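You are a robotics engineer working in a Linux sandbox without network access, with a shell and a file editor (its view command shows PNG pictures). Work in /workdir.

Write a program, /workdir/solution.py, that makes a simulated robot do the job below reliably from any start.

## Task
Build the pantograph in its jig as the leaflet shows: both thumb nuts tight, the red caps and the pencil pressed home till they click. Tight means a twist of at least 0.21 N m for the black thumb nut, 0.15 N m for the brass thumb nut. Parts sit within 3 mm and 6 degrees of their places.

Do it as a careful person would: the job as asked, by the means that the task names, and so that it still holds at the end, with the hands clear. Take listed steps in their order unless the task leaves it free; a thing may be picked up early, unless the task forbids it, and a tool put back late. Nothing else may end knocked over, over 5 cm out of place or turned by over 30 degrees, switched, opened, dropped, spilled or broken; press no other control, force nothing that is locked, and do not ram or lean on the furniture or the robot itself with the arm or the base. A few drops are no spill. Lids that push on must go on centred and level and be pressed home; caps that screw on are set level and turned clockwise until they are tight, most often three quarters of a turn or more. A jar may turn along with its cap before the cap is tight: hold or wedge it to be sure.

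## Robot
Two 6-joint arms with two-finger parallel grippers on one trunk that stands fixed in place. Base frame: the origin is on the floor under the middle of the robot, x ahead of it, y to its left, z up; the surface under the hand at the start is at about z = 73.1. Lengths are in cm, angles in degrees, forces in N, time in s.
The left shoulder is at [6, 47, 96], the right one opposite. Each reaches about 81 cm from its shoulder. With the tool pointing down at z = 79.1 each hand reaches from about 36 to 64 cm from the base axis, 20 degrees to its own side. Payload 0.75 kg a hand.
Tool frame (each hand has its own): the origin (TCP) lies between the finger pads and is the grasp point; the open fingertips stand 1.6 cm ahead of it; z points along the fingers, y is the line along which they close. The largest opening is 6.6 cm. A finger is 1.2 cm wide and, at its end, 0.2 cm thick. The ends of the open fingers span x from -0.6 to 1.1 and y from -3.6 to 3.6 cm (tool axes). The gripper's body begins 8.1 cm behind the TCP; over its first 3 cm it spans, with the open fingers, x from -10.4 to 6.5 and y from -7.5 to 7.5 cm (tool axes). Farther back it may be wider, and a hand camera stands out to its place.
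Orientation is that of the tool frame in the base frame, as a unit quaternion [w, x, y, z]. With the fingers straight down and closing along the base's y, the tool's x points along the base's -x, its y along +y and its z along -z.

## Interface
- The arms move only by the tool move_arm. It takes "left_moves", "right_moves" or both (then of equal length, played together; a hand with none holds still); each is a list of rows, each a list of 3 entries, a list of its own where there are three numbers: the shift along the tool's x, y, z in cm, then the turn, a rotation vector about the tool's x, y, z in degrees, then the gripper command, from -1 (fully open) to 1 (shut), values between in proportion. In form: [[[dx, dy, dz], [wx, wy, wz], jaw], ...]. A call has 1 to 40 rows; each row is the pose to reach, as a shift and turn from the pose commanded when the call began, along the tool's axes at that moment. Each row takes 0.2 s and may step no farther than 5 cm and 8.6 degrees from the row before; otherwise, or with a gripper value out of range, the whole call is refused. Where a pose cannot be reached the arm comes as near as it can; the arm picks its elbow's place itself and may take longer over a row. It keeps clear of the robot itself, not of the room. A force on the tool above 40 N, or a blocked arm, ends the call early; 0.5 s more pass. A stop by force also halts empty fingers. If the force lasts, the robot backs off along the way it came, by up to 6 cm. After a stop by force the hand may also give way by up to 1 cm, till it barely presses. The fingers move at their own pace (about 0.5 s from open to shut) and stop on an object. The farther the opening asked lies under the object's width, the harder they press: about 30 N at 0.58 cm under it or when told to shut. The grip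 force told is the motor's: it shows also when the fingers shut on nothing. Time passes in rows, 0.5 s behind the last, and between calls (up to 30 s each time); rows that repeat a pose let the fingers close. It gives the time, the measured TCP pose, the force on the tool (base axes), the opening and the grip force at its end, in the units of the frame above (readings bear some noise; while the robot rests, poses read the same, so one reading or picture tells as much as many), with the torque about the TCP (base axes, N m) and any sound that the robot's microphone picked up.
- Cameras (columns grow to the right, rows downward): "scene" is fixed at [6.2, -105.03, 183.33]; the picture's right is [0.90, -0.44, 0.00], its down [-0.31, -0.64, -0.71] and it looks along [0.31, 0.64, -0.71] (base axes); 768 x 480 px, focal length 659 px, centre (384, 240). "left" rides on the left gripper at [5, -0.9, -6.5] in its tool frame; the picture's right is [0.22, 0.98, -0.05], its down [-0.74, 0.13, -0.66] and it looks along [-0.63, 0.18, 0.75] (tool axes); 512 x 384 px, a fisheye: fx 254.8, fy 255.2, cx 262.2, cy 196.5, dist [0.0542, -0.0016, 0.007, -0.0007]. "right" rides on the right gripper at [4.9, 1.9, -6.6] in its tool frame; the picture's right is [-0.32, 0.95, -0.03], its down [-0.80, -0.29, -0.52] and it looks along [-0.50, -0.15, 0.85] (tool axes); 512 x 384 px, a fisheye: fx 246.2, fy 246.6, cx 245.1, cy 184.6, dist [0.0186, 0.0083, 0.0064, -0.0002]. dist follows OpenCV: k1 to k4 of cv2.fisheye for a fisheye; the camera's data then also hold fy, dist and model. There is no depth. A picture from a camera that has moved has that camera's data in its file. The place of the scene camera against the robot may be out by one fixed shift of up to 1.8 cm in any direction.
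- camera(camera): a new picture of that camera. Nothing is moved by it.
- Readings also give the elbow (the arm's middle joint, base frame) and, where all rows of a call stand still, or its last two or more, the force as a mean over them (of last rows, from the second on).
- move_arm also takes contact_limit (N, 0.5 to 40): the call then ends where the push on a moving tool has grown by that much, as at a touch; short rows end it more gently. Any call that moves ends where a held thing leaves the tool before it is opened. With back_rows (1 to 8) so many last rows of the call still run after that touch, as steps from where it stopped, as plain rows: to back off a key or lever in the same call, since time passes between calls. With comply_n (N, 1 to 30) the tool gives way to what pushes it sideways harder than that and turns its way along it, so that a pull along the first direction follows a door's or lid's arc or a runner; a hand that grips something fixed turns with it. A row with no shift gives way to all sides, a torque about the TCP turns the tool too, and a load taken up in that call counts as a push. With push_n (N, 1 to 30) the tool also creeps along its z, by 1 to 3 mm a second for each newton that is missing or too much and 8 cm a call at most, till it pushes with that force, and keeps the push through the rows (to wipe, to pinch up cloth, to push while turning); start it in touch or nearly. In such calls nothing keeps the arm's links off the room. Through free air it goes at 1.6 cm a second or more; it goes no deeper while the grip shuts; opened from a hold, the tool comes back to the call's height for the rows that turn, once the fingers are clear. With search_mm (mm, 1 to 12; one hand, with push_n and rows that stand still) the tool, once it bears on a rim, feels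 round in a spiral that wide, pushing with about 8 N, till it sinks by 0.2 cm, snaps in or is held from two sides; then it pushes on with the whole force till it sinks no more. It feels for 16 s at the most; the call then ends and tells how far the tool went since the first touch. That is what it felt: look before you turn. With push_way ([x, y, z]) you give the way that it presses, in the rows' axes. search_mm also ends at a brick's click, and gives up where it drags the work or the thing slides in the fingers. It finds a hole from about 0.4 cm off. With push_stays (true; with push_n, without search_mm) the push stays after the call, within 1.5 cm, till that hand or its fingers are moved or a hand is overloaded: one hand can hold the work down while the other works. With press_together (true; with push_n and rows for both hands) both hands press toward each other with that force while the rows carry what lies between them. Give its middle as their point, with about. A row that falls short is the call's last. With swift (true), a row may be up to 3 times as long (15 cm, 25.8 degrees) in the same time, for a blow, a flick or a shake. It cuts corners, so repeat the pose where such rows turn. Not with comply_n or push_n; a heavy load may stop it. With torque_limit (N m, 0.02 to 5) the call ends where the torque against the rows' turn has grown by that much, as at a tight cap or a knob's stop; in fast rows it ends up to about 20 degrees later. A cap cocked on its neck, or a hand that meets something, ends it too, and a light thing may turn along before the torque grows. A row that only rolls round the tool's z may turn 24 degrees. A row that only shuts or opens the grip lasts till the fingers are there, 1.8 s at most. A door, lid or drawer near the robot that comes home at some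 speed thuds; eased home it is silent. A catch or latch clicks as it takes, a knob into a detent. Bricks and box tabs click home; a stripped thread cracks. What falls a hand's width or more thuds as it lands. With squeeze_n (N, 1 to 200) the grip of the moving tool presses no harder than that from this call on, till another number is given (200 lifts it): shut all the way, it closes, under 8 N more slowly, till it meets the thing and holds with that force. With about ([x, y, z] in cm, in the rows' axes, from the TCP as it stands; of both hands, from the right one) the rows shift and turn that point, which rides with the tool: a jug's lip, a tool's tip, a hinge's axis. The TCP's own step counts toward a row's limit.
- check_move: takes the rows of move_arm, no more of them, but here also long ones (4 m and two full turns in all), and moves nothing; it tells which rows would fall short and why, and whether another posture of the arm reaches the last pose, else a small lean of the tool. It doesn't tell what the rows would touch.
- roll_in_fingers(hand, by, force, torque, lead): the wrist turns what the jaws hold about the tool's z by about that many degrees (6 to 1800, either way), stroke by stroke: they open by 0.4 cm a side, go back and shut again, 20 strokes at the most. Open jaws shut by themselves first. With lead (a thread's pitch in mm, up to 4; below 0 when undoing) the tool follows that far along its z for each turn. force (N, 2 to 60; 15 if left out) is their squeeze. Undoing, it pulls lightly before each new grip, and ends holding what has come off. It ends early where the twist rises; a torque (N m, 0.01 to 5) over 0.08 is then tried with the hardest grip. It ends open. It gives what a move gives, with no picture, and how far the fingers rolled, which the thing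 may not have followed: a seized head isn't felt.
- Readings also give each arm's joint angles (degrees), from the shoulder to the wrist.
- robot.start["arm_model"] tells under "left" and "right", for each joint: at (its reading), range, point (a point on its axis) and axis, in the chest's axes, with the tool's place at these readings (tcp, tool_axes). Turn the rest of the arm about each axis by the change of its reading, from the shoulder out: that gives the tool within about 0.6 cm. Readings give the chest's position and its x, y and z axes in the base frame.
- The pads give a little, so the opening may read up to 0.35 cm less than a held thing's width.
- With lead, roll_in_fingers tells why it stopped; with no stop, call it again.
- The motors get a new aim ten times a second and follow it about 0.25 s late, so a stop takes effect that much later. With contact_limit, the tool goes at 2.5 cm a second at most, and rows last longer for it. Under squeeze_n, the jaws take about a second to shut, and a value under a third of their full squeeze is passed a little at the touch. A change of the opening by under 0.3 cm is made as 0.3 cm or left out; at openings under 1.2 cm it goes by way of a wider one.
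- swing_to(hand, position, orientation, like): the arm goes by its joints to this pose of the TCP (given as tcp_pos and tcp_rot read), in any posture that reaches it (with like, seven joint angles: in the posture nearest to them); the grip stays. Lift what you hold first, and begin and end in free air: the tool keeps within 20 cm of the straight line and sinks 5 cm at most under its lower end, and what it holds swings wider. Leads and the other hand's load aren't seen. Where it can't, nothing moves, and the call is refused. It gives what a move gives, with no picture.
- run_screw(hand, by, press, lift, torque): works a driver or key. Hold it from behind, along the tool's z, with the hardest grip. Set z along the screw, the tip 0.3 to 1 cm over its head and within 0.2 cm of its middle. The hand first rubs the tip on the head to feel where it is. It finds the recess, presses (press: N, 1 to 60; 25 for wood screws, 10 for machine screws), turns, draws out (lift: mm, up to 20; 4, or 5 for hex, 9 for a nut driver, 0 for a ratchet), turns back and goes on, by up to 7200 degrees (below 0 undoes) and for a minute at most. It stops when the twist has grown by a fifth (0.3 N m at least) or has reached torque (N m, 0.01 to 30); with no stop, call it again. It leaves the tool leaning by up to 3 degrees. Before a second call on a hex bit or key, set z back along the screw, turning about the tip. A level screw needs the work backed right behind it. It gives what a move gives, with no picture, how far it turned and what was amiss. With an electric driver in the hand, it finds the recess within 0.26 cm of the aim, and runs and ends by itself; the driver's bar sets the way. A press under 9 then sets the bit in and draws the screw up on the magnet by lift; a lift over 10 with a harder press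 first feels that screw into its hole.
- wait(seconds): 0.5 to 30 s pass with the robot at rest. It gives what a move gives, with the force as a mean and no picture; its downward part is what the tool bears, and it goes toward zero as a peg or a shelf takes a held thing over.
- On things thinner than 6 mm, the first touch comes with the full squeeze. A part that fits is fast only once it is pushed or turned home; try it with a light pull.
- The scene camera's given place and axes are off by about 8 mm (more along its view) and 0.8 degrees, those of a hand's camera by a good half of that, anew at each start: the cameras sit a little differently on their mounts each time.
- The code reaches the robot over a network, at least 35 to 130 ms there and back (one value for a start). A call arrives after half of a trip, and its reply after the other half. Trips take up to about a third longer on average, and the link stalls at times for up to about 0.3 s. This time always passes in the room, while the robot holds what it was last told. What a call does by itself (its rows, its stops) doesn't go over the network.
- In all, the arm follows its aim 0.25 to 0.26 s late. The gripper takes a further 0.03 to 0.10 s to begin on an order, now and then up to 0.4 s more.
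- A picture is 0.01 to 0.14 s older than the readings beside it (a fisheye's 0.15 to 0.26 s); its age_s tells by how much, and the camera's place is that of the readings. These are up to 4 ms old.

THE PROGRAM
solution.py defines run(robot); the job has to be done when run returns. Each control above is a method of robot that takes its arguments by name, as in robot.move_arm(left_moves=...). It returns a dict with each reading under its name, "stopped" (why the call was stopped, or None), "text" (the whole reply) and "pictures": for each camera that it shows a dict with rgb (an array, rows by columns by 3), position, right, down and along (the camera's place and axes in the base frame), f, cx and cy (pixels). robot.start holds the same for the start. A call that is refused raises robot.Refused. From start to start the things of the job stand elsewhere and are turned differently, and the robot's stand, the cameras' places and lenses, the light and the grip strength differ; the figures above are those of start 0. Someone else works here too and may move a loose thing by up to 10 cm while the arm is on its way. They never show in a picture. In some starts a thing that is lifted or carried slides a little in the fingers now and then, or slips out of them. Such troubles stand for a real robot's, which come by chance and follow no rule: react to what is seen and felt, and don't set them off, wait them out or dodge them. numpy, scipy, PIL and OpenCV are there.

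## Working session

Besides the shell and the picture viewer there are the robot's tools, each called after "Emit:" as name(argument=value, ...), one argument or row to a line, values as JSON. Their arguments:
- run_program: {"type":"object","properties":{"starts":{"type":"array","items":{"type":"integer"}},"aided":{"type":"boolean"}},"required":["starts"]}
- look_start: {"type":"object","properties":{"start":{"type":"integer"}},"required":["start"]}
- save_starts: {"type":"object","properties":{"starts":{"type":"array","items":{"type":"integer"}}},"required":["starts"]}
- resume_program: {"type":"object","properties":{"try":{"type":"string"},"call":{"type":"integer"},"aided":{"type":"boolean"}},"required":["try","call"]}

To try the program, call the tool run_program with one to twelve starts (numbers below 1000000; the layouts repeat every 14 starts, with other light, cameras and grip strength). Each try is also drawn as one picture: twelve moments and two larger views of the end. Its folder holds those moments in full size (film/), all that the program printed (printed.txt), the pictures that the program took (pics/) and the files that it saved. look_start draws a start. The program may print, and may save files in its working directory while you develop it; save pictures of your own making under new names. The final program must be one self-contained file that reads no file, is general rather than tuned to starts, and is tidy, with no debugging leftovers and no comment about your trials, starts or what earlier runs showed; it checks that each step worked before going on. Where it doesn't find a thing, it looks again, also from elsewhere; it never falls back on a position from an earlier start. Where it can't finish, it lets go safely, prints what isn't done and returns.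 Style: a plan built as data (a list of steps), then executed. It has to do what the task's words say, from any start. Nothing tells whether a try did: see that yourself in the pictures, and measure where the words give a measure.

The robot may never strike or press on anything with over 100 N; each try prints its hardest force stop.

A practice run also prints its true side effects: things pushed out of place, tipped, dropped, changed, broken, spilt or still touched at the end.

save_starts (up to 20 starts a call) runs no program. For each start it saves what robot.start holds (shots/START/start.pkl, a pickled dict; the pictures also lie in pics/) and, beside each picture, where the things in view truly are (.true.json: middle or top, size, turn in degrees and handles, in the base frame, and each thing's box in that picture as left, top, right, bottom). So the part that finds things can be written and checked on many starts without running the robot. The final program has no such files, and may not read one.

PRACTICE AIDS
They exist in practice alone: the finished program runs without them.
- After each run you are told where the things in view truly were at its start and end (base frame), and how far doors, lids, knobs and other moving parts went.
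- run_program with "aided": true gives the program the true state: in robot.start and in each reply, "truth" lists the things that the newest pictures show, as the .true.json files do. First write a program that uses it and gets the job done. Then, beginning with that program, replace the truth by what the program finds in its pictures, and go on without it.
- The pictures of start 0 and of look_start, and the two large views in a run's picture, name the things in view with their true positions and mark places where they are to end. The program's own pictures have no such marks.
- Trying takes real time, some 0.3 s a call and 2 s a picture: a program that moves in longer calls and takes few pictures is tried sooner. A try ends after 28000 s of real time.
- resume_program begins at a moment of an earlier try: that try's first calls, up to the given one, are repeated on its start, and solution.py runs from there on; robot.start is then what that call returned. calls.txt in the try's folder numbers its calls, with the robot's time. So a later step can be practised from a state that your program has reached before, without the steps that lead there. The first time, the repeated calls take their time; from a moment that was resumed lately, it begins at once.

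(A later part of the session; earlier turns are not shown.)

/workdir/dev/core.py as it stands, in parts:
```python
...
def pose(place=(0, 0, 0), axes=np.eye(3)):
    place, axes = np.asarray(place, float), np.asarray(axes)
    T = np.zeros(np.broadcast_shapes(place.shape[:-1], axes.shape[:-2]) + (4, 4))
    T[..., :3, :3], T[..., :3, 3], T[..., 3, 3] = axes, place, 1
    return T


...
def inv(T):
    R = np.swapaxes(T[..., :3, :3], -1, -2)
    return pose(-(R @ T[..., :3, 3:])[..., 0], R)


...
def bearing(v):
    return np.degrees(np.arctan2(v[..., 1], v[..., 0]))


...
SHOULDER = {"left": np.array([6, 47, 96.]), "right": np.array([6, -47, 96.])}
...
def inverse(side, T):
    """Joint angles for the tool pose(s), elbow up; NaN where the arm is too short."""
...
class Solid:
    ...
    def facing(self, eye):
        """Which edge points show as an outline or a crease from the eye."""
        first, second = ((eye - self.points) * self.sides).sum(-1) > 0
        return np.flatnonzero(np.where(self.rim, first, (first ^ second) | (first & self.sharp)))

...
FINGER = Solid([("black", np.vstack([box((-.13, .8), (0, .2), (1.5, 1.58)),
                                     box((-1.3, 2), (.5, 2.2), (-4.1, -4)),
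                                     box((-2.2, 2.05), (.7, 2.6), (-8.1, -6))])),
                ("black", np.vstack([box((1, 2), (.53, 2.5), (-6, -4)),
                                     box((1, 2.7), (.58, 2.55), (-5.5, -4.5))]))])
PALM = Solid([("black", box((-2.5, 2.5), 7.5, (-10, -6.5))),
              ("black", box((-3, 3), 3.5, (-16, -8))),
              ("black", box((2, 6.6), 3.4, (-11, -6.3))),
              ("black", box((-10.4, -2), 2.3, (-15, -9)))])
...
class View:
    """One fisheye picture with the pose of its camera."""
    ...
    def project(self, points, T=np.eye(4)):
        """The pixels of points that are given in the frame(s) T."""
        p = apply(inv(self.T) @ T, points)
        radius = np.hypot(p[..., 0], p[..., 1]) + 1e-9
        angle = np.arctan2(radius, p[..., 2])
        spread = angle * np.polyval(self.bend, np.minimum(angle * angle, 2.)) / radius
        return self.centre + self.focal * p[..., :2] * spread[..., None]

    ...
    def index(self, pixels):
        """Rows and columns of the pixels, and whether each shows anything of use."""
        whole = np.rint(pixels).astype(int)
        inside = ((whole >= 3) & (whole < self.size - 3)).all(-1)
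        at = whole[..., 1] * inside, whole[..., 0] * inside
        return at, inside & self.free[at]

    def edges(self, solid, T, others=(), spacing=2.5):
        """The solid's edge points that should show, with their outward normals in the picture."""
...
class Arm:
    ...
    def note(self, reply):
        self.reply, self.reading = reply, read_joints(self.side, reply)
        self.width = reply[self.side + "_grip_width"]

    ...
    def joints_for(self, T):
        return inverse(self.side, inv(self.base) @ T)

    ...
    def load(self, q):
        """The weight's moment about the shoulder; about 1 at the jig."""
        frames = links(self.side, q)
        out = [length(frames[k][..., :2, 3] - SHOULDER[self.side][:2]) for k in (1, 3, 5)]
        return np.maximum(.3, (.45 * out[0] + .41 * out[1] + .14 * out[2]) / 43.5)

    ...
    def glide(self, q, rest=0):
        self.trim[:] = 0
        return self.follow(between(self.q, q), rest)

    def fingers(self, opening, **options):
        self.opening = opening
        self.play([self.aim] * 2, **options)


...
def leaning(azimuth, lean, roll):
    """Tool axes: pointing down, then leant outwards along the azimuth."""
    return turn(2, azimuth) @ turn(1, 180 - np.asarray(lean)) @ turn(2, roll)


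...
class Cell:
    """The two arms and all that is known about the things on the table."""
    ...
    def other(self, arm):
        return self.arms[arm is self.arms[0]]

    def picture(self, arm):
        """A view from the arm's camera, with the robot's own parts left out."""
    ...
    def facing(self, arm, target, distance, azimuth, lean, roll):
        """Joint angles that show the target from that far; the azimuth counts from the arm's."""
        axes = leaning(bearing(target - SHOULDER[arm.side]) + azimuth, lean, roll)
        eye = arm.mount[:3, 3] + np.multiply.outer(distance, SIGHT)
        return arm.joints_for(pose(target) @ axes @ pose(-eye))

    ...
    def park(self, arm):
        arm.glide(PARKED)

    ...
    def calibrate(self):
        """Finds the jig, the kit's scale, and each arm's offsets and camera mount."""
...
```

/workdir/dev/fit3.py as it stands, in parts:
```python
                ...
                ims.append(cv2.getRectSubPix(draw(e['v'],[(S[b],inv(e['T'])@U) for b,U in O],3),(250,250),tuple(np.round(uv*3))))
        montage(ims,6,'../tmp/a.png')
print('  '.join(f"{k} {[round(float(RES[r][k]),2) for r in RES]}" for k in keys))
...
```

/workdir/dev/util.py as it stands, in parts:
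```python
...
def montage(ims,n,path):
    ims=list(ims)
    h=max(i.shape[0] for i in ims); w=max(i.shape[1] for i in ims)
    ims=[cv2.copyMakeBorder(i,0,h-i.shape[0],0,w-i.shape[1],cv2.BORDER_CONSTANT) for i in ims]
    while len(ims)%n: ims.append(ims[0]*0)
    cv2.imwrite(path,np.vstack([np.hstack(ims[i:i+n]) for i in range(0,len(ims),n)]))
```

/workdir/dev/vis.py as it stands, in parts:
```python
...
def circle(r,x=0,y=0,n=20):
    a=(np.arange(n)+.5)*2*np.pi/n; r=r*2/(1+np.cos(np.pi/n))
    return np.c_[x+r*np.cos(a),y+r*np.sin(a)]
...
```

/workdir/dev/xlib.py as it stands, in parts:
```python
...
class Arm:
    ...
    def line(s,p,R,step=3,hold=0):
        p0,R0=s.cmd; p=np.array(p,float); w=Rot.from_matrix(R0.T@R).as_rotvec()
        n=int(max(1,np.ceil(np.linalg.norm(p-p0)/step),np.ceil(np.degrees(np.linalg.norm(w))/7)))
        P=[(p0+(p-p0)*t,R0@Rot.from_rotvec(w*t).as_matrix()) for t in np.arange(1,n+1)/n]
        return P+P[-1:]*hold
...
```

```bash
cd /workdir && cat src/50_cell.py dev/harness.py dev/mk.sh dev/x7.py dev/util.py dev/data.py
```

```text
# ------------------------------------------------------------- the work cell

TABLE_GUESS = 73.1
SIGHT = unit(np.array([-.27, 0, 1]))             # clear of the fingers in the hand's picture


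def leaning(azimuth, lean, roll):
    """Tool axes: pointing down, then leant outwards along the azimuth."""
    return turn(2, azimuth) @ turn(1, 180 - np.asarray(lean)) @ turn(2, roll)


def within_limits(arm, q):
    with np.errstate(invalid="ignore"):
        readings = q - arm.offsets
        return ((readings > LOWEST + 3) & (readings < HIGHEST - (3, 0, 3, 3, 3, 3))).all(-1)


class Cell:
    """The two arms and all that is known about the things on the table."""

    def __init__(self, robot):
        self.robot = robot
        self.arms = [Arm(robot, side) for side in SHOULDER]
        self.scale, self.table = 1., TABLE_GUESS
        self.jig = Thing("jig", make_jig(1.), None)
        self.things = []

    def other(self, arm):
        return self.arms[arm is self.arms[0]]

    def picture(self, arm):
        """A view from the arm's camera, with the robot's own parts left out."""
        view = View(self.robot.camera(camera=arm.side)["pictures"][arm.side], arm.tool @ arm.mount)
        eye, far = view.T[:3, 3], apply(view.T, view.rays * 100)
        for each in self.arms:
            for sign in (1, -1):
                back = pose(-Y * each.width / 2, np.diag([1, sign, 1])) @ inv(each.tool)
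                view.cover(FINGER.hides(apply(back, eye), apply(back, far), .06))
        view.cover(Thing("palm", PALM, self.other(arm).tool).hides(eye, far, .2))
        if arm.white is None:
            at, shown = view.index(view.grid)
            colours = view.image[at][shown & (view.on_level(self.table)[:, 0] < 68).reshape(shown.shape)]
            arm.white = np.median(colours[colours[:, 1] > .75 * np.percentile(colours[:, 1], 90)], 0)
        view.balance(arm.white)
        return view

    def facing(self, arm, target, distance, azimuth, lean, roll):
        """Joint angles that show the target from that far; the azimuth counts from the arm's."""
        axes = leaning(bearing(target - SHOULDER[arm.side]) + azimuth, lean, roll)
        eye = arm.mount[:3, 3] + np.multiply.outer(distance, SIGHT)
        return arm.joints_for(pose(target) @ axes @ pose(-eye))

    # ---- calibration

    def park(self, arm):
        arm.glide(PARKED)

    def find_jig(self, arm):
        """Looks for the green plate from high up, and returns its pose as this arm reckons it."""
        middle = (self.jig.solid.low + self.jig.solid.high) / 2 * (.7, 1, 0)
        for y in (0, -18, 18):
            q = self.facing(arm, np.array([50, y, self.table]), 38, 0, 10, 0)
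            if not within_limits(arm, q):
                continue
            arm.glide(q, rest=1)
            view = self.picture(arm)
            for patch in blobs(view, "plate")[:1]:
                spot = np.median(view.on_level(self.table + PLATE)[patch], 0)
                guesses = pose(spot) @ turn(2, np.arange(-60, 61, 30)) @ pose(-middle)
                T = rough_jig(view, self.jig.solid, guesses, np.array([8, 8, 3, .08, .08, .6]))
                if self.sight_jig(view, T) is not None:
                    return view.reckoned @ inv(view.T) @ T
        raise Failed("the jig is not to be seen")

    def sight_jig(self, view, T):
        """Fits the camera to the jig, which stands roughly at T; returns the fit's information."""
        self.jig.T, view.slack = T, np.repeat([2, .08], 3)
        H = fit([view], [], [self.jig], spreads=(4, 3, 2.5, 2, 1.5, 1, .8, .8))
        return H if self.jig.match > .7 and self.jig.seen > 120 else None

    def sight_poses(self, arm, jig, count):
        """Postures, as unlike as can be, that show the jig from well above it."""
        random = np.random.default_rng(2)
        targets = apply(jig, random.uniform((1, -7, 0), (11, 7, 0), (600, 3)))
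        q = self.facing(arm, targets, *random.uniform((16, -50, -20, -150), (28, 50, 45, 150), (600, 4)).T)
        q = q[within_limits(arm, q) & (q[:, 4] > 15) & (q[:, 2] > 35) & (q[:, 1] < 62)]
        tool = inv(jig) @ arm.tool_at(q)
        palm = apply(tool, PALM.corners)
        q = q[(tool[:, 2, 3] > 9) & (palm[..., 2].min(1) > 12) & (palm[..., 0].max(1) < 22)]
        chosen = [q[np.abs(q[:, 5]).argmin()]]
        while len(chosen) < count:
            gaps = length((q[:, None] - chosen) / (8, 15, 25, 25, 25, 70)).min(1)
            chosen.append(q[gaps.argmax()])
        return sorted(chosen, key=lambda angles: angles[5])

    def calibrate(self):
        """Finds the jig, the kit's scale, and each arm's offsets and camera mount."""
        for arm in self.arms:
            arm.swing(PARKED)
        sightings = {}
        for arm in self.arms:
            jig, sightings[arm] = self.find_jig(arm), []
            level = pose(jig[:3, 3]) @ turn(2, bearing(jig[:3, 0]))
            for q in self.sight_poses(arm, raised(level, self.table + PLATE - jig[2, 3]), 10):
                arm.follow([*between(arm.q, q - (0, 6, 0, 0, 0, 0)), q - (0, 3, 0, 0, 0, 0), q], rest=3)
                view = self.picture(arm)
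                T = rough_jig(view, self.jig.solid, [level], np.array([3, 3, 3, .08, .08, .1]))
                H = None if T is None else self.sight_jig(view, T)
                if H is not None:
                    to_jig = np.kron(np.eye(2), T[:3, :3].T)
                    doubt = to_jig @ np.linalg.inv(H) @ to_jig.T + np.diag(WOBBLE / 2)**2
                    sightings[arm].append((arm.reading, inv(T) @ view.T,
                                           np.linalg.cholesky(np.linalg.inv(doubt)).T))
            self.park(arm)
            if len(sightings[arm]) < 6:
                raise Failed(f"the {arm.side} hand's camera does not show the jig well enough")
        self.adjust(sightings, level)

    def adjust(self, sightings, level):
        """Solves for all that makes the reckoned camera poses agree with the sighted ones."""
        mounts = [arm.mount for arm in self.arms]
        per_arm = np.r_[1, .6, .6, 2.5, 2.5, 2.5, .5, .5, .7, [.012] * 3, [.1] * 3, .005, .005, 0]

        def misfit(x):
            self.scale = 1 + .1 * x[4]
            self.jig.T = nudge(level, np.r_[5 * x[:3], 0, 0, .2 * x[3]])
            errors = [x]
            for arm, mount, y in zip(self.arms, mounts, x[5:].reshape(2, -1) * per_arm):
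                shoulder = pose(SHOULDER[arm.side])
                arm.offsets, arm.mount = y[:6], nudge(mount, y[6:12])
                arm.base = nudge(shoulder, y[12:]) @ inv(shoulder)
                readings, sighted, weights = map(np.array, zip(*sightings[arm]))
                reckoned = inv(self.jig.T) @ arm.tool_at(readings + arm.offsets) @ arm.mount
                spin = Rotation.from_matrix((sighted @ inv(reckoned))[:, :3, :3]).as_rotvec()
                gap = np.c_[sighted[:, :3, 3] * self.scale - reckoned[:, :3, 3], spin]
                errors.append((weights @ gap[..., None]).ravel())
            return np.concatenate(errors)

        x = least_squares(misfit, np.zeros(5 + 2 * len(per_arm)), max_nfev=15).x
        result = least_squares(misfit, x, loss="cauchy", f_scale=3, max_nfev=25)
        if np.median(np.abs(misfit(result.x))) > 2:
            raise Failed("the pictures of the jig do not agree with each other")
        self.jig.solid = make_jig(self.scale)
        self.solids = make_parts(self.scale)
        self.table = self.jig.T[2, 3] - PLATE * self.scale


# ---- development harness (not part of the final program)
import pickle, time, sys, traceback, os
np.set_printoptions(precision=2,suppress=True,linewidth=200)
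class Tap:
    """Logs every call and reply."""
    def __init__(s,robot): s._r=robot; s.Refused=robot.Refused; s.start=robot.start; s.log=[('start',{},dict(robot.start))]; s.truth={}
    def __getstate__(s): return {}
    def __setstate__(s,d): pass
    def __getattr__(s,name):
        if name.startswith('_'): raise AttributeError(name)
        def call(**k):
            try: r=getattr(s._r,name)(**k)
            except s.Refused as e: s.log.append((name,k,str(e))); print('   REFUSED',name,e); raise
            s.log.append((name,k,dict(r)))
            if r.get('truth') is not None: s.truth=r['truth']
            if name!='camera':
                extra=[l for l in r['text'].split('\n') if not l.startswith(('left_','right_','clock','chest')) and 'joints allow' not in l]
                if extra or r['stopped']: print('   [%d] %s:'%(len(s.log)-1,name),r['stopped'],extra)
            return r
        return call
def run(robot):
    tap=Tap(robot); t=time.process_time()
    try: main(tap)
    except Exception: traceback.print_exc(file=sys.stdout)
    finally:
        print('cpu',round(time.process_time()-t),'calls',len(tap.log)-1)
        if not getattr(robot,'replay',False): pickle.dump(tap.log,open('log.pkl','wb'))
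#!/bin/bash
cd /workdir; cat src/*.py > dev/core.py; cat dev/core.py dev/harness.py "$@" > solution.py; python3 -m py_compile solution.py; date
def main(robot):
    print(os.getcwd(),os.path.exists('/workdir/dev/core.py'))
    c=Cell(robot)
    sj=c.sight_jig
    def f(v,T):
        H=sj(v,T); print('sight',round(c.jig.match,2),c.jig.seen,difference(v.T,v.reckoned)); return H
    c.sight_jig=f
    c.calibrate(); del c.sight_jig
    print('scale',c.scale,c.table,c.jig.T[:3,3],bearing(c.jig.T[:3,0]))
    for a in c.arms: print(a.offsets,a.mount[:3,3],a.sag,a.white)
    V=[]
    for a in c.arms:
        b=c.other(a); sg=1 if a.side=='left' else -1
        p=np.array([45,2*sg,c.table+16]); az=bearing(p-SHOULDER[a.side])
        a.glide(a.joints_for(pose(p)@leaning(az,0,0)))
        for ln in(60,80):
            q=c.facing(b,p+[0,0,7],23,0,ln,0); print(q); b.glide(q,2)
            for roll in (np.arange(-160,161,40) if ln==60 else np.arange(140,-161,-40)):
                a.glide(a.joints_for(pose(p)@leaning(az,0,roll)),2); b.note(a.reply); v=c.picture(b)
                V.append(dict(side=a.side,pic=robot.log[-1][2]['pictures'][b.side],T=inv(a.tool)@v.T,w=a.width,mount=a.mount,free=v.free))
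        c.park(b); c.park(a)
    pickle.dump(V,open('views.pkl','wb'))
import numpy as np, cv2, json, pickle, glob
def load_start(i): return pickle.load(open(f'/workdir/shots/{i}/start.pkl','rb'))
def truth(i):
    T={}
    for c in ['scene','left','right']:
        for t in json.load(open(f'/workdir/shots/{i}/pics/000_{c}.true.json'))['things']:
            T[(t['name'],tuple(t.get('centre',[0])))]=t
    return list(T.values())
def proj(p,X):
    R=np.array([p['right'],p['down'],p['along']]); c=(X-np.array(p['position']))@R.T
    if 'dist' in p:
        r=np.hypot(c[...,0],c[...,1]); th=np.arctan2(r,c[...,2]); k=p['dist']; t2=th*th
        s=th*(1+t2*(k[0]+t2*(k[1]+t2*(k[2]+t2*k[3]))))/np.maximum(r,1e-9)
        return np.stack([p['cx']+p['f']*s*c[...,0],p['cy']+p['fy']*s*c[...,1]],-1)
    return np.stack([p['cx']+p['f']*c[...,0]/c[...,2],p['cy']+p['f']*c[...,1]/c[...,2]],-1)
def montage(ims,n,path):
    ims=list(ims)
    h=max(i.shape[0] for i in ims); w=max(i.shape[1] for i in ims)
    ims=[cv2.copyMakeBorder(i,0,h-i.shape[0],0,w-i.shape[1],cv2.BORDER_CONSTANT) for i in ims]
    while len(ims)%n: ims.append(ims[0]*0)
    cv2.imwrite(path,np.vstack([np.hstack(ims[i:i+n]) for i in range(0,len(ims),n)]))
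from util import *
from vis import *
from xlib import fk,ik,quat,Rz,Ry,Rx
def campose(p):
    R=np.array([p['right'],p['down'],p['along']]).T; u,_,v=np.linalg.svd(R); return pose(p['position'],u@v)
def load(run):
    L=[e for e in pickle.load(open(f'/workdir/runs/{run}/log.pkl','rb')) if e['kind']=='pic' and 'dist' in e['pic']]
    for s in('left','right'):
        E=[e for e in L if e['side']==s and e['tag']!='finger']
        m=np.percentile(np.array([e['pic']['rgb'].max(2) for e in E]),93,axis=0)<85
        m=cv2.dilate(cv2.morphologyEx(m.astype(np.uint8),cv2.MORPH_CLOSE,np.ones((9,9))),np.ones((9,9)))>0
        for e in E: e['mask']=m
    for e in L: e['C']=campose(e['pic'])
    return L
```

View /workdir/start0/pics/000_scene.png

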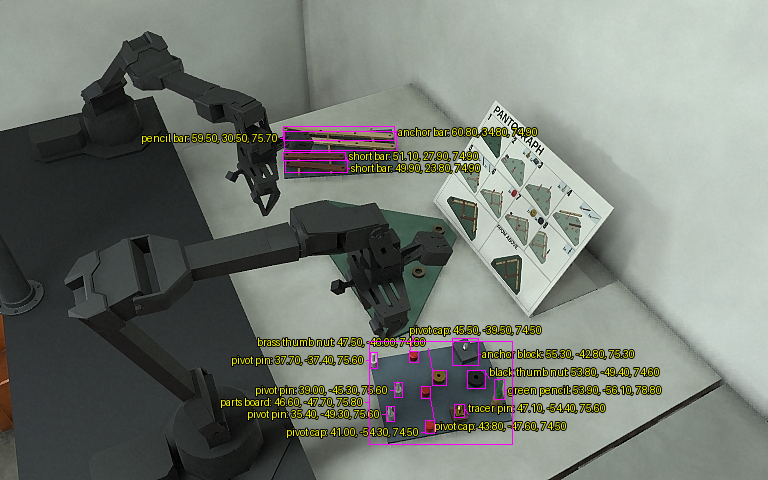

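```bash
cd /workdir && python3 -c "
import json
d=json.load(open('shots/25/pics/000_scene.true.json'))
for t in d['things']: print({k:v for k,v in t.items() if k!='box'})
print([k for k in d if k!='things'])
"; ls runs; ls runs/015*; cat runs/015*/printed.txt | tail -40
```

```text
{'name': 'anchor block', 'centre': [52.0, -32.8, 74.5], 'size': [4.3, 3.1, 2.8], 'yaw': -82.0, 'tilt': 0, 'foot_top_z': [73.1, 76.0]}
{'name': 'tracer pin', 'centre': [49.0, -42.7, 74.8], 'size': [1.4, 1.4, 3.3], 'yaw': 95.0, 'tilt': 0, 'foot_top_z': [73.2, 76.4]}
{'name': 'pivot pin', 'centre': [37.2, -33.4, 74.8], 'size': [1.3, 1.3, 3.4], 'yaw': 135.0, 'tilt': 0, 'foot_top_z': [73.1, 76.5]}
{'name': 'pivot pin', 'centre': [39.7, -38.0, 74.8], 'size': [1.3, 1.3, 3.4], 'yaw': -46.0, 'tilt': 0, 'foot_top_z': [73.1, 76.5]}
{'name': 'pivot pin', 'centre': [39.6, -43.3, 74.8], 'size': [1.3, 1.3, 3.4], 'yaw': 36.0, 'tilt': 0, 'foot_top_z': [73.1, 76.5]}
{'name': 'anchor bar', 'centre': [71.9, 31.9, 74.3], 'size': [28.1, 1.8, 0.6], 'yaw': 178.0, 'tilt': 0, 'foot_top_z': [74.0, 74.6]}
{'name': 'pencil bar', 'centre': [70.8, 28.1, 75.0], 'size': [28.1, 1.8, 1.9], 'yaw': 178.0, 'tilt': 0, 'foot_top_z': [74.0, 76.0]}
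{'name': 'short bar', 'centre': [65.7, 23.2, 74.3], 'size': [15.0, 1.8, 0.6], 'yaw': -8.0, 'tilt': 0, 'foot_top_z': [74.0, 74.6]}
{'name': 'short bar', 'centre': [64.5, 18.9, 74.3], 'size': [15.0, 1.8, 0.6], 'yaw': -15.0, 'tilt': 0, 'foot_top_z': [74.0, 74.6]}
{'name': 'black thumb nut', 'centre': [54.9, -38.8, 73.8], 'size': [3.0, 3.0, 1.5], 'yaw': -80.0, 'tilt': 0, 'foot_top_z': [73.1, 74.6]}
{'name': 'brass thumb nut', 'centre': [48.3, -38.5, 73.8], 'size': [2.3, 2.3, 1.5], 'yaw': 26.0, 'tilt': 0, 'foot_top_z': [73.1, 74.6]}
{'name': 'pivot cap', 'centre': [41.4, -33.6, 73.8], 'size': [1.5, 1.5, 1.4], 'yaw': -92.0, 'tilt': 0, 'foot_top_z': [73.1, 74.5]}
{'name': 'pivot cap', 'centre': [43.3, -39.3, 73.8], 'size': [1.5, 1.5, 1.4], 'yaw': 64.0, 'tilt': 0, 'foot_top_z': [73.1, 74.5]}
{'name': 'pivot cap', 'centre': [43.1, -44.1, 73.8], 'size': [1.5, 1.5, 1.4], 'yaw': -60.0, 'tilt': 0, 'foot_top_z': [73.1, 74.5]}
{'name': 'green pencil', 'centre': [55.3, -42.1, 77.7], 'size': [1.2, 1.2, 8.2], 'yaw': -175.0, 'tilt': 0, 'foot_top_z': [73.6, 81.8]}
{'name': 'parts board', 'centre': [46.5, -37.0, 75.0], 'size': [16.5, 21.4, 4.9], 'yaw': -85.0, 'tilt': 0, 'foot_top_z': [72.5, 77.4]}
['time_s']
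002_start1
003_start0
005_start0
006_start0
007_start5
008_start5
009_start18
009_start25
009_start6
010_start25
011_start25
012_start25
013_start25
014_start25
015_start25
calls.txt
film
film.png
pics
printed.txt
solution.py
sight 0.85 625 [ 0.36 -1.14  1.29  0.03  0.02  0.01]
sight 0.85 831 [-0.08 -0.   -0.06 -0.   -0.01  0.  ]
sight 0.83 498 [ 0.43 -0.06  0.24  0.01  0.01 -0.  ]
sight 0.87 628 [ 0.22 -0.29  0.09  0.01  0.01  0.  ]
sight 0.83 913 [-0.6  -0.95  0.35  0.02 -0.    0.01]
sight 0.86 559 [-0.52 -0.65  0.21  0.02 -0.    0.01]
sight 0.86 605 [-0.02 -0.24  0.13  0.01  0.    0.  ]
sight 0.85 864 [-0.15 -0.52  0.4   0.02 -0.    0.01]
sight 0.78 560 [ 0.31 -0.47  1.05  0.03  0.02 -0.  ]
sight 0.82 729 [ 0.76 -0.69  0.73  0.03  0.02 -0.  ]
sight 0.88 373 [ 0.88 -0.84  1.14  0.05  0.03 -0.  ]
sight 0.85 634 [ 0.2   1.04  0.36 -0.02  0.01 -0.01]
sight 0.87 969 [-0.1   0.24 -0.14 -0.   -0.    0.  ]
sight 0.66 730 [-1.54 -1.22 -0.1   0.01 -0.04 -0.02]
sight 0.87 548 [-0.16  0.01 -0.07 -0.   -0.01 -0.  ]
sight 0.83 592 [-0.18  0.05  0.13 -0.01 -0.   -0.01]
sight 0.83 656 [-0.16 -0.03 -0.12  0.   -0.01 -0.  ]
sight 0.86 542 [-0.27  0.15  0.09 -0.01 -0.01 -0.  ]
sight 0.85 711 [-0.25  0.92  0.53 -0.02  0.01 -0.01]
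sight 0.81 738 [-1.23  1.89  0.64 -0.03  0.   -0.03]
sight 0.75 569 [ 0.75  0.03 -0.01  0.    0.03 -0.  ]
sight 0.88 487 [-0.14  0.45 -0.02 -0.01 -0.01  0.  ]
scale 0.9376341653095412 72.6323081486664 [45.56 -4.73 73.42] -4.849105563391288
[ 1.25  0.03  0.41 -1.32  2.59 -0.95] [ 4.86 -1.83 -7.37] {-1: np.float64(3.6999999999999997), 1: np.float64(0.2975017317331297)} [188.04 190.34 189.16]
[ 0.96  0.07 -0.2  -1.   -0.01 -1.93] [ 5.33  0.92 -6.94] {-1: np.float64(3.6975077273667556), 1: np.float64(0.2699312185403708)} [172.2  187.43 176.39]
Traceback (most recent call last):
  File "solution.py", line 899, in run
    try: main(tap)
         ~~~~^^^^^
  File "solution.py", line 918, in main
    a.glide(a.joints_for(pose(p)@leaning(az,0,0)))
    ~~~~~~~^^^^^^^^^^^^^^^^^^^^^^^^^^^^^^^^^^^^^^^
  File "solution.py", line 716, in glide
    return self.follow(between(self.q, q), rest)
                       ~~~~~~~^^^^^^^^^^^
  File "solution.py", line 726, in between
    count = int(max(span[:3].max() / 3, span[3:5].max() / 6, span[5] / 7.5)) + 1
            ~~~^^^^^^^^^^^^^^^^^^^^^^^^^^^^^^^^^^^^^^^^^^^^^^^^^^^^^^^^^^^^^
ValueError: cannot convert float NaN to integer
cpu 2 calls 50
```

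```bash
cd /workdir && head -5 runs/015*/printed.txt; ls -la runs/014* runs/009_start25 runs/015*; ls runs/015*/pics | head; cat runs/015*/calls.txt | head -20; df -h /workdir | tail -1
```

```text
/workdir/runs/015_start25 True
sight 0.85 625 [ 0.36 -1.14  1.29  0.03  0.02  0.01]
sight 0.85 831 [-0.08 -0.   -0.06 -0.   -0.01  0.  ]
sight 0.83 498 [ 0.43 -0.06  0.24  0.01  0.01 -0.  ]
sight 0.87 628 [ 0.22 -0.29  0.09  0.01  0.01  0.  ]
runs/009_start25:
total 67644
drwxr-xr-x  4 agent agent     4096 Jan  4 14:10 .
drwxr-xr-x 17 agent agent     4096 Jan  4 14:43 ..
-rw-r--r--  1 agent agent    11045 Jan  1  1970 calls.txt
drwxr-xr-x  2 agent agent     4096 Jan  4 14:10 film
-rw-r--r--  1 agent agent  1442884 Jan  1  1970 film.png
-rw-r--r--  1 agent agent 67771934 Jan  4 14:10 log.pkl
drwxr-xr-x  2 agent agent    12288 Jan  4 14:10 pics
-rw-r--r--  1 agent agent       69 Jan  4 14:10 printed.txt
-rw-r--r--  1 agent agent     7193 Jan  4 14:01 solution.py

runs/014_start25:
total 1684
drwxr-xr-x  4 agent agent    4096 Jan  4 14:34 .
drwxr-xr-x 17 agent agent    4096 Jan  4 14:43 ..
-rw-r--r--  1 agent agent    7633 Jan  1  1970 calls.txt
drwxr-xr-x  2 agent agent    4096 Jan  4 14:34 film
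-rw-r--r--  1 agent agent 1300197 Jan  1  1970 film.png
-rw-r--r--  1 agent agent  381536 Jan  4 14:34 log.pkl
drwxr-xr-x  2 agent agent    4096 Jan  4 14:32 pics
-rw-r--r--  1 agent agent     970 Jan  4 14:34 printed.txt
-rw-r--r--  1 agent agent    7893 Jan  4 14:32 solution.py

runs/015_start25:
total 1492
drwxr-xr-x  4 agent agent    4096 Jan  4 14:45 .
drwxr-xr-x 17 agent agent    4096 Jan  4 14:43 ..
-rw-r--r--  1 agent agent     907 Jan  1  1970 calls.txt
drwxr-xr-x  2 agent agent    4096 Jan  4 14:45 film
-rw-r--r--  1 agent agent 1457602 Jan  1  1970 film.png
drwxr-xr-x  2 agent agent    4096 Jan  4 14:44 pics
-rw-r--r--  1 agent agent    2234 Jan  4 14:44 printed.txt
-rw-r--r--  1 agent agent   44498 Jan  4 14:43 solution.py
000_left.json
000_left.png
000_right.json
000_right.png
000_scene.json
000_scene.png
005_left.json
005_left.png
008_left.json
008_left.png
1 1.9 s swing_to
2 3.3 s swing_to
3 8.4 s move_arm
4 8.5 s camera
5 14.8 s move_arm
6 14.8 s camera
7 19.4 s move_arm
8 19.5 s camera
9 23.7 s move_arm
10 23.7 s camera
11 28.1 s move_arm
12 28.2 s camera
13 32.8 s move_arm
14 32.9 s camera
15 36.9 s move_arm
16 36.9 s camera
17 43.9 s move_arm
18 44.0 s camera
19 49.4 s move_arm
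20 49.5 s camera
/dev/vda        252G  1.9G   80G   3% /
```

```bash
cd /workdir && sed -i "s/if not getattr(robot,'replay',False): /if getattr(robot,'replay',False) is not True: /" dev/harness.py && cat > dev/x7.py <<'E'
def main(robot):
    c=Cell(robot)
    c.calibrate()
    print('scale',c.scale,c.table,c.jig.T[:3,3],bearing(c.jig.T[:3,0]))
    V=[]
    for a in c.arms:
        b=c.other(a); sg=1 if a.side=='left' else -1
        p=np.array([38,4*sg,c.table+14]); az=bearing(p-SHOULDER[a.side])
        a.glide(a.joints_for(pose(p)@leaning(az,0,0)))
        for ln in(60,80):
            q=c.facing(b,p+[0,0,7],23,0,ln,0); print(q); b.glide(q,2)
            for roll in (np.arange(-160,161,40) if ln==60 else np.arange(135,-161,-45)):
                a.glide(a.joints_for(pose(p)@leaning(az,0,roll)),2); b.note(a.reply); v=c.picture(b)
                V.append(dict(side=a.side,pic=robot.log[-1][2]['pictures'][b.side],T=inv(a.tool)@v.T,w=a.width,mount=a.mount,free=v.free,roll=roll))
            a.fingers(1.5)
        a.fingers(6.6)
        c.park(b); c.park(a)
    pickle.dump(V,open('views.pkl','wb'))
E
dev/mk.sh dev/x7.py; cd dev; python3 -c "
from core import *
for s,sg in(('left',1),('right',-1)):
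    p=np.array([38,4*sg,72.6+14]); print(inverse(s,pose(p)@leaning(bearing(p-SHOULDER[s]),0,0)))
"
```

```text
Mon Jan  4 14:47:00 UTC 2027
[-5.33438916e+01  4.21801049e+01  6.25783788e+01  0.00000000e+00
  7.52415163e+01 -1.13136084e-16]
[5.33438916e+01 4.21801049e+01 6.25783788e+01 0.00000000e+00
 7.52415163e+01 1.13136084e-16]
```

Emit:
run_program(
  starts=[25],
  aided=true,
)

```text
start 25: the program ran to its end; ended at 281 s after 131 calls; force stops 0; side effects: none; picture: runs/016_start25/film.png
truly, at the start (base frame, cm): anchor block middle [52.0, -32.8, 74.5], turned -82.0 degrees; tracer pin middle [49.0, -42.7, 74.8], turned 95.0 degrees; pivot pin middle [37.2, -33.4, 74.8], turned 135.0 degrees; pivot pin middle [39.7, -38.0, 74.8], turned -46.0 degrees; pivot pin middle [39.6, -43.3, 74.8], turned 36.0 degrees; anchor bar middle [71.9, 31.9, 74.3], turned 178.0 degrees; pencil bar middle [70.8, 28.1, 75.0], turned 178.0 degrees; short bar middle [65.7, 23.2, 74.3], turned -8.0 degrees; short bar middle [64.5, 18.9, 74.3], turned -15.0 degrees; black thumb nut middle [54.9, -38.8, 73.8], turned -80.0 degrees; brass thumb nut middle [48.3, -38.5, 73.8], turned 26.0 degrees; pivot cap middle [41.4, -33.6, 73.8], turned -92.0 degrees; pivot cap middle [43.3, -39.3, 73.8], turned 64.0 degrees; pivot cap middle [43.1, -44.1, 73.8], turned -60.0 degrees; green pencil middle [55.3, -42.1, 77.7], turned -175.0 degrees; parts board middle [46.5, -37.0, 75.0], turned -85.0 degrees
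truly, at the end (base frame, cm): anchor block middle [52.0, -32.8, 74.5], turned -82.0 degrees; tracer pin middle [49.0, -42.7, 74.8], turned 95.0 degrees; pivot pin middle [37.2, -33.4, 74.8], turned 135.0 degrees; pivot pin middle [39.7, -38.0, 74.8], turned -46.0 degrees; pivot pin middle [39.6, -43.3, 74.8], turned 36.0 degrees; anchor bar middle [71.9, 31.9, 74.3], turned 178.0 degrees; pencil bar middle [70.8, 28.1, 75.0], turned 178.0 degrees; short bar middle [65.7, 23.2, 74.3], turned -8.0 degrees; short bar middle [64.5, 18.9, 74.3], turned -15.0 degrees; black thumb nut middle [54.9, -38.8, 73.8], turned -80.0 degrees; brass thumb nut middle [48.3, -38.5, 73.8], turned 26.0 degrees; pivot cap middle [41.4, -33.6, 73.8], turned -92.0 degrees; pivot cap middle [43.3, -39.3, 73.8], turned 64.0 degrees; pivot cap middle [43.1, -44.1, 73.8], turned -60.0 degrees; green pencil middle [55.3, -42.1, 77.7], turned -175.0 degrees; parts board middle [46.5, -37.0, 75.0], turned -85.0 degrees
scale 0.9378378214749449 72.68347506865966 [45.5  -4.77 73.47] -4.862504464140111
[ 56.17  -4.19 125.49 -48.68  -1.89  47.67]
[ 55.83   7.75 141.22  -2.66 -48.95   1.24]
[-54.33  -3.01 125.99  48.16  -4.17 -46.35]
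[-53.84   9.75 140.68   5.2  -50.37  -2.67]
cpu 3 calls 131
```

```bash
cd /workdir/dev && ls ../runs/016*; cat > show.py <<'E'
from core import *
from util import montage
import pickle
np.set_printoptions(precision=2,suppress=True,linewidth=200)
def canvas(v,gamma=1.,k=2):
    im=np.uint8(255*np.clip(v.image/255,0,1)**gamma)[...,::-1]
    return cv2.resize(im,None,fx=k,fy=k,interpolation=cv2.INTER_CUBIC)
def draw(im,v,solid,T,col=(0,255,255),k=2,others=(),free=False):
    f=v.free
    if free: v.free=np.ones_like(f)
    e=v.edges(solid,T,others,spacing=1.5 if k>2 else 2.5); v.free=f
    for p in v.project(e.points,T): cv2.circle(im,tuple(np.int32(np.rint(((p+.5)*k-.5)*16))),10,col,-1,cv2.LINE_AA,4)
def crop(im,c,w,h=None):
    h=h or w; return cv2.getRectSubPix(im,(w,h),(float(np.clip(c[0],0,im.shape[1]-1)),float(np.clip(c[1],0,im.shape[0]-1))))
E
cat > palm1.py <<'E'
from show import *
import sys
V=pickle.load(open('../runs/016_start25/views.pkl','rb'))
ims=[]
for i in map(int,sys.argv[1:]):
    e=V[i]; v=View(e['pic'],e['T']); v.image=np.float32(e['pic']['rgb'])*1.8; im=canvas(v,.7)
    draw(im,v,PALM,np.eye(4),free=True)
    for s in(1,-1): draw(im,v,FINGER,pose(s*Y*e['w']/2,np.diag([1,s,1])),(0,0,255),free=True)
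    cv2.putText(im,f"{i} {e['side']} {e['roll']}",(200,30),0,.7,(255,0,0),2)
    ims.append(im[:560,170:870])
montage(ims,2,'../tmp/a.png')
E
python3 palm1.py 9 10 12 14
```

```text
calls.txt
film
film.png
log.pkl
pics
printed.txt
solution.py
views.pkl
```

View /workdir/tmp/a.png

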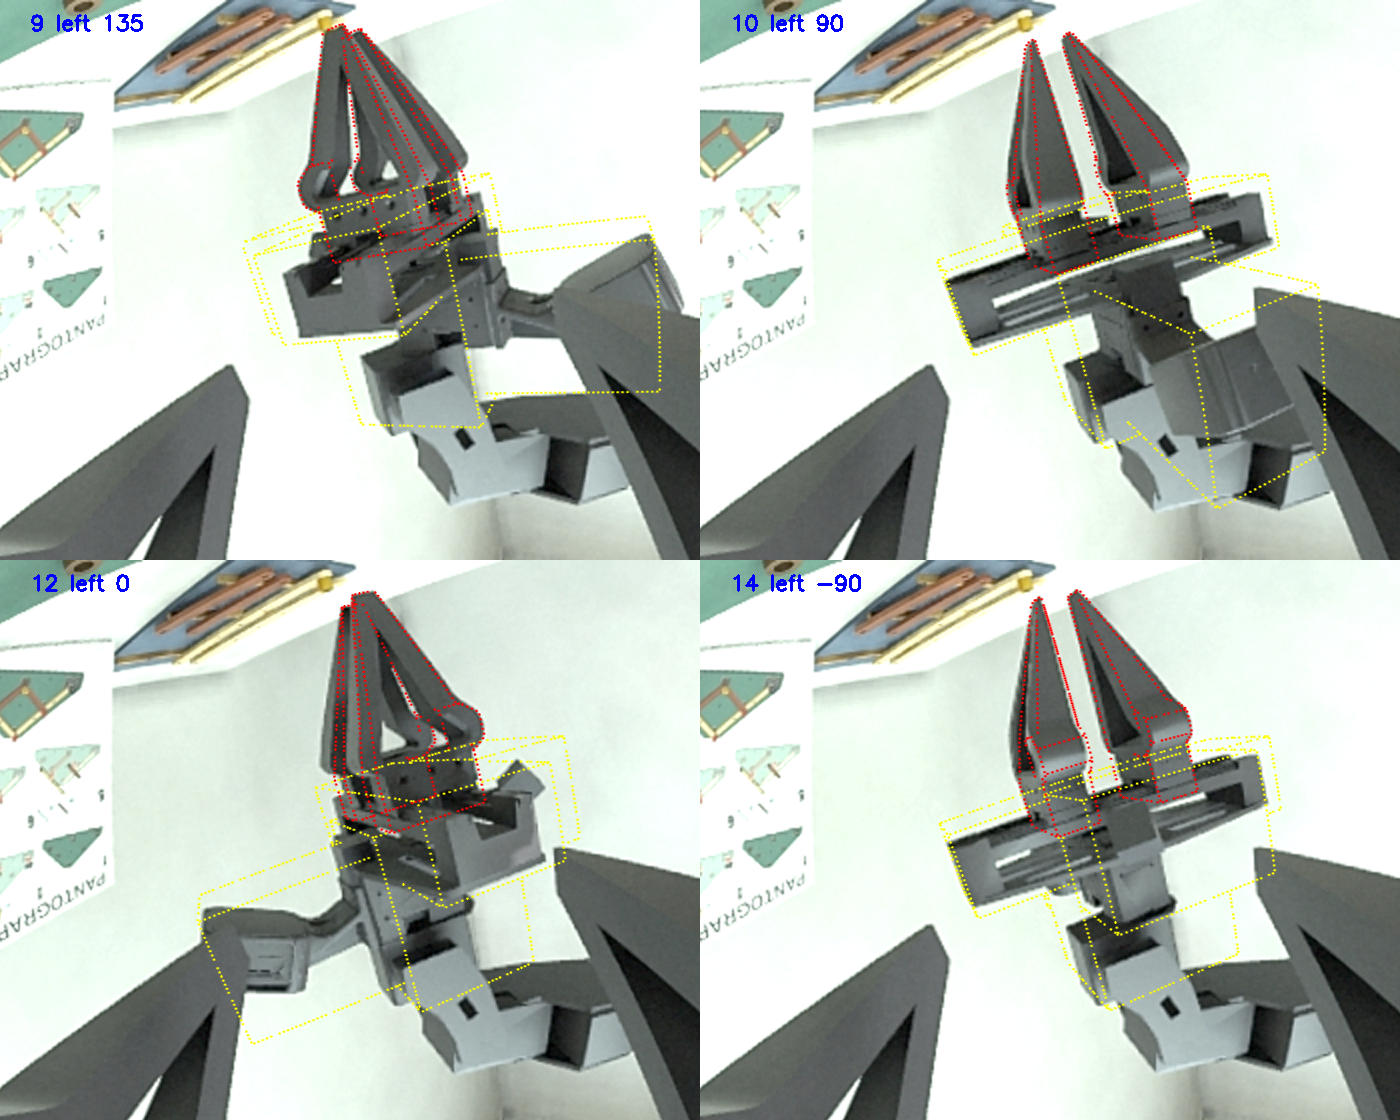

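```bash
cd /workdir/dev && cat > palm2.py <<'E'
from show import *
V=pickle.load(open('../runs/016_start25/views.pkl','rb'))
ims=[]
for side in('left','right'):
    xs=np.arange(-14,8.01,.2); ys=np.arange(-9,9.01,.2); zs=np.arange(-17,3.01,.2)
    P=np.stack(np.meshgrid(xs,ys,zs,indexing='ij'),-1).reshape(-1,3); idx=np.arange(len(P)); 
    for e in V:
        if e['side']!=side or e['w']>3: continue
        v=View(e['pic'],e['T']); v.free[:]=True
        g=np.float32(e['pic']['rgb']); dark=(g[...,1]<95)|((g[...,2]>g[...,0]*1.07)&(g[...,1]<125))
        at,sh=v.index(v.project(P[idx])); idx=idx[~sh|dark[at]]; m=e['mount']
    print(side,m[:3,3])
    occ=np.zeros(len(P),bool); occ[idx]=1; occ=occ.reshape(len(xs),len(ys),len(zs))
    for ax,us in((1,xs),(0,ys)):
        im=occ.sum(ax).T; im=np.uint8(255-np.clip(im*4+50*(im>0),0,230)); im=cv2.cvtColor(cv2.resize(im,None,fx=5,fy=5,interpolation=0),8)
        for u in range(int(us[0]),int(us[-1])+1):
            x=int((u-us[0])*25+2); cv2.line(im,(x,0),(x,999),(255,200,100) if u else (0,0,255),1); cv2.putText(im,str(abs(u)),(x,10),0,.35,(0,0,255))
        for u in range(-17,4):
            y=int((u+17)*25+2); cv2.line(im,(0,y),(999,y),(255,200,100) if u else (0,0,255),1); cv2.putText(im,str(u),(0,y),0,.35,(0,0,255))
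        ims.append(im)
montage(ims,2,'../tmp/a.png')
E
python3 palm2.py
```

```text
left [ 4.86 -1.83 -7.36]
right [ 5.33  0.91 -6.96]
```

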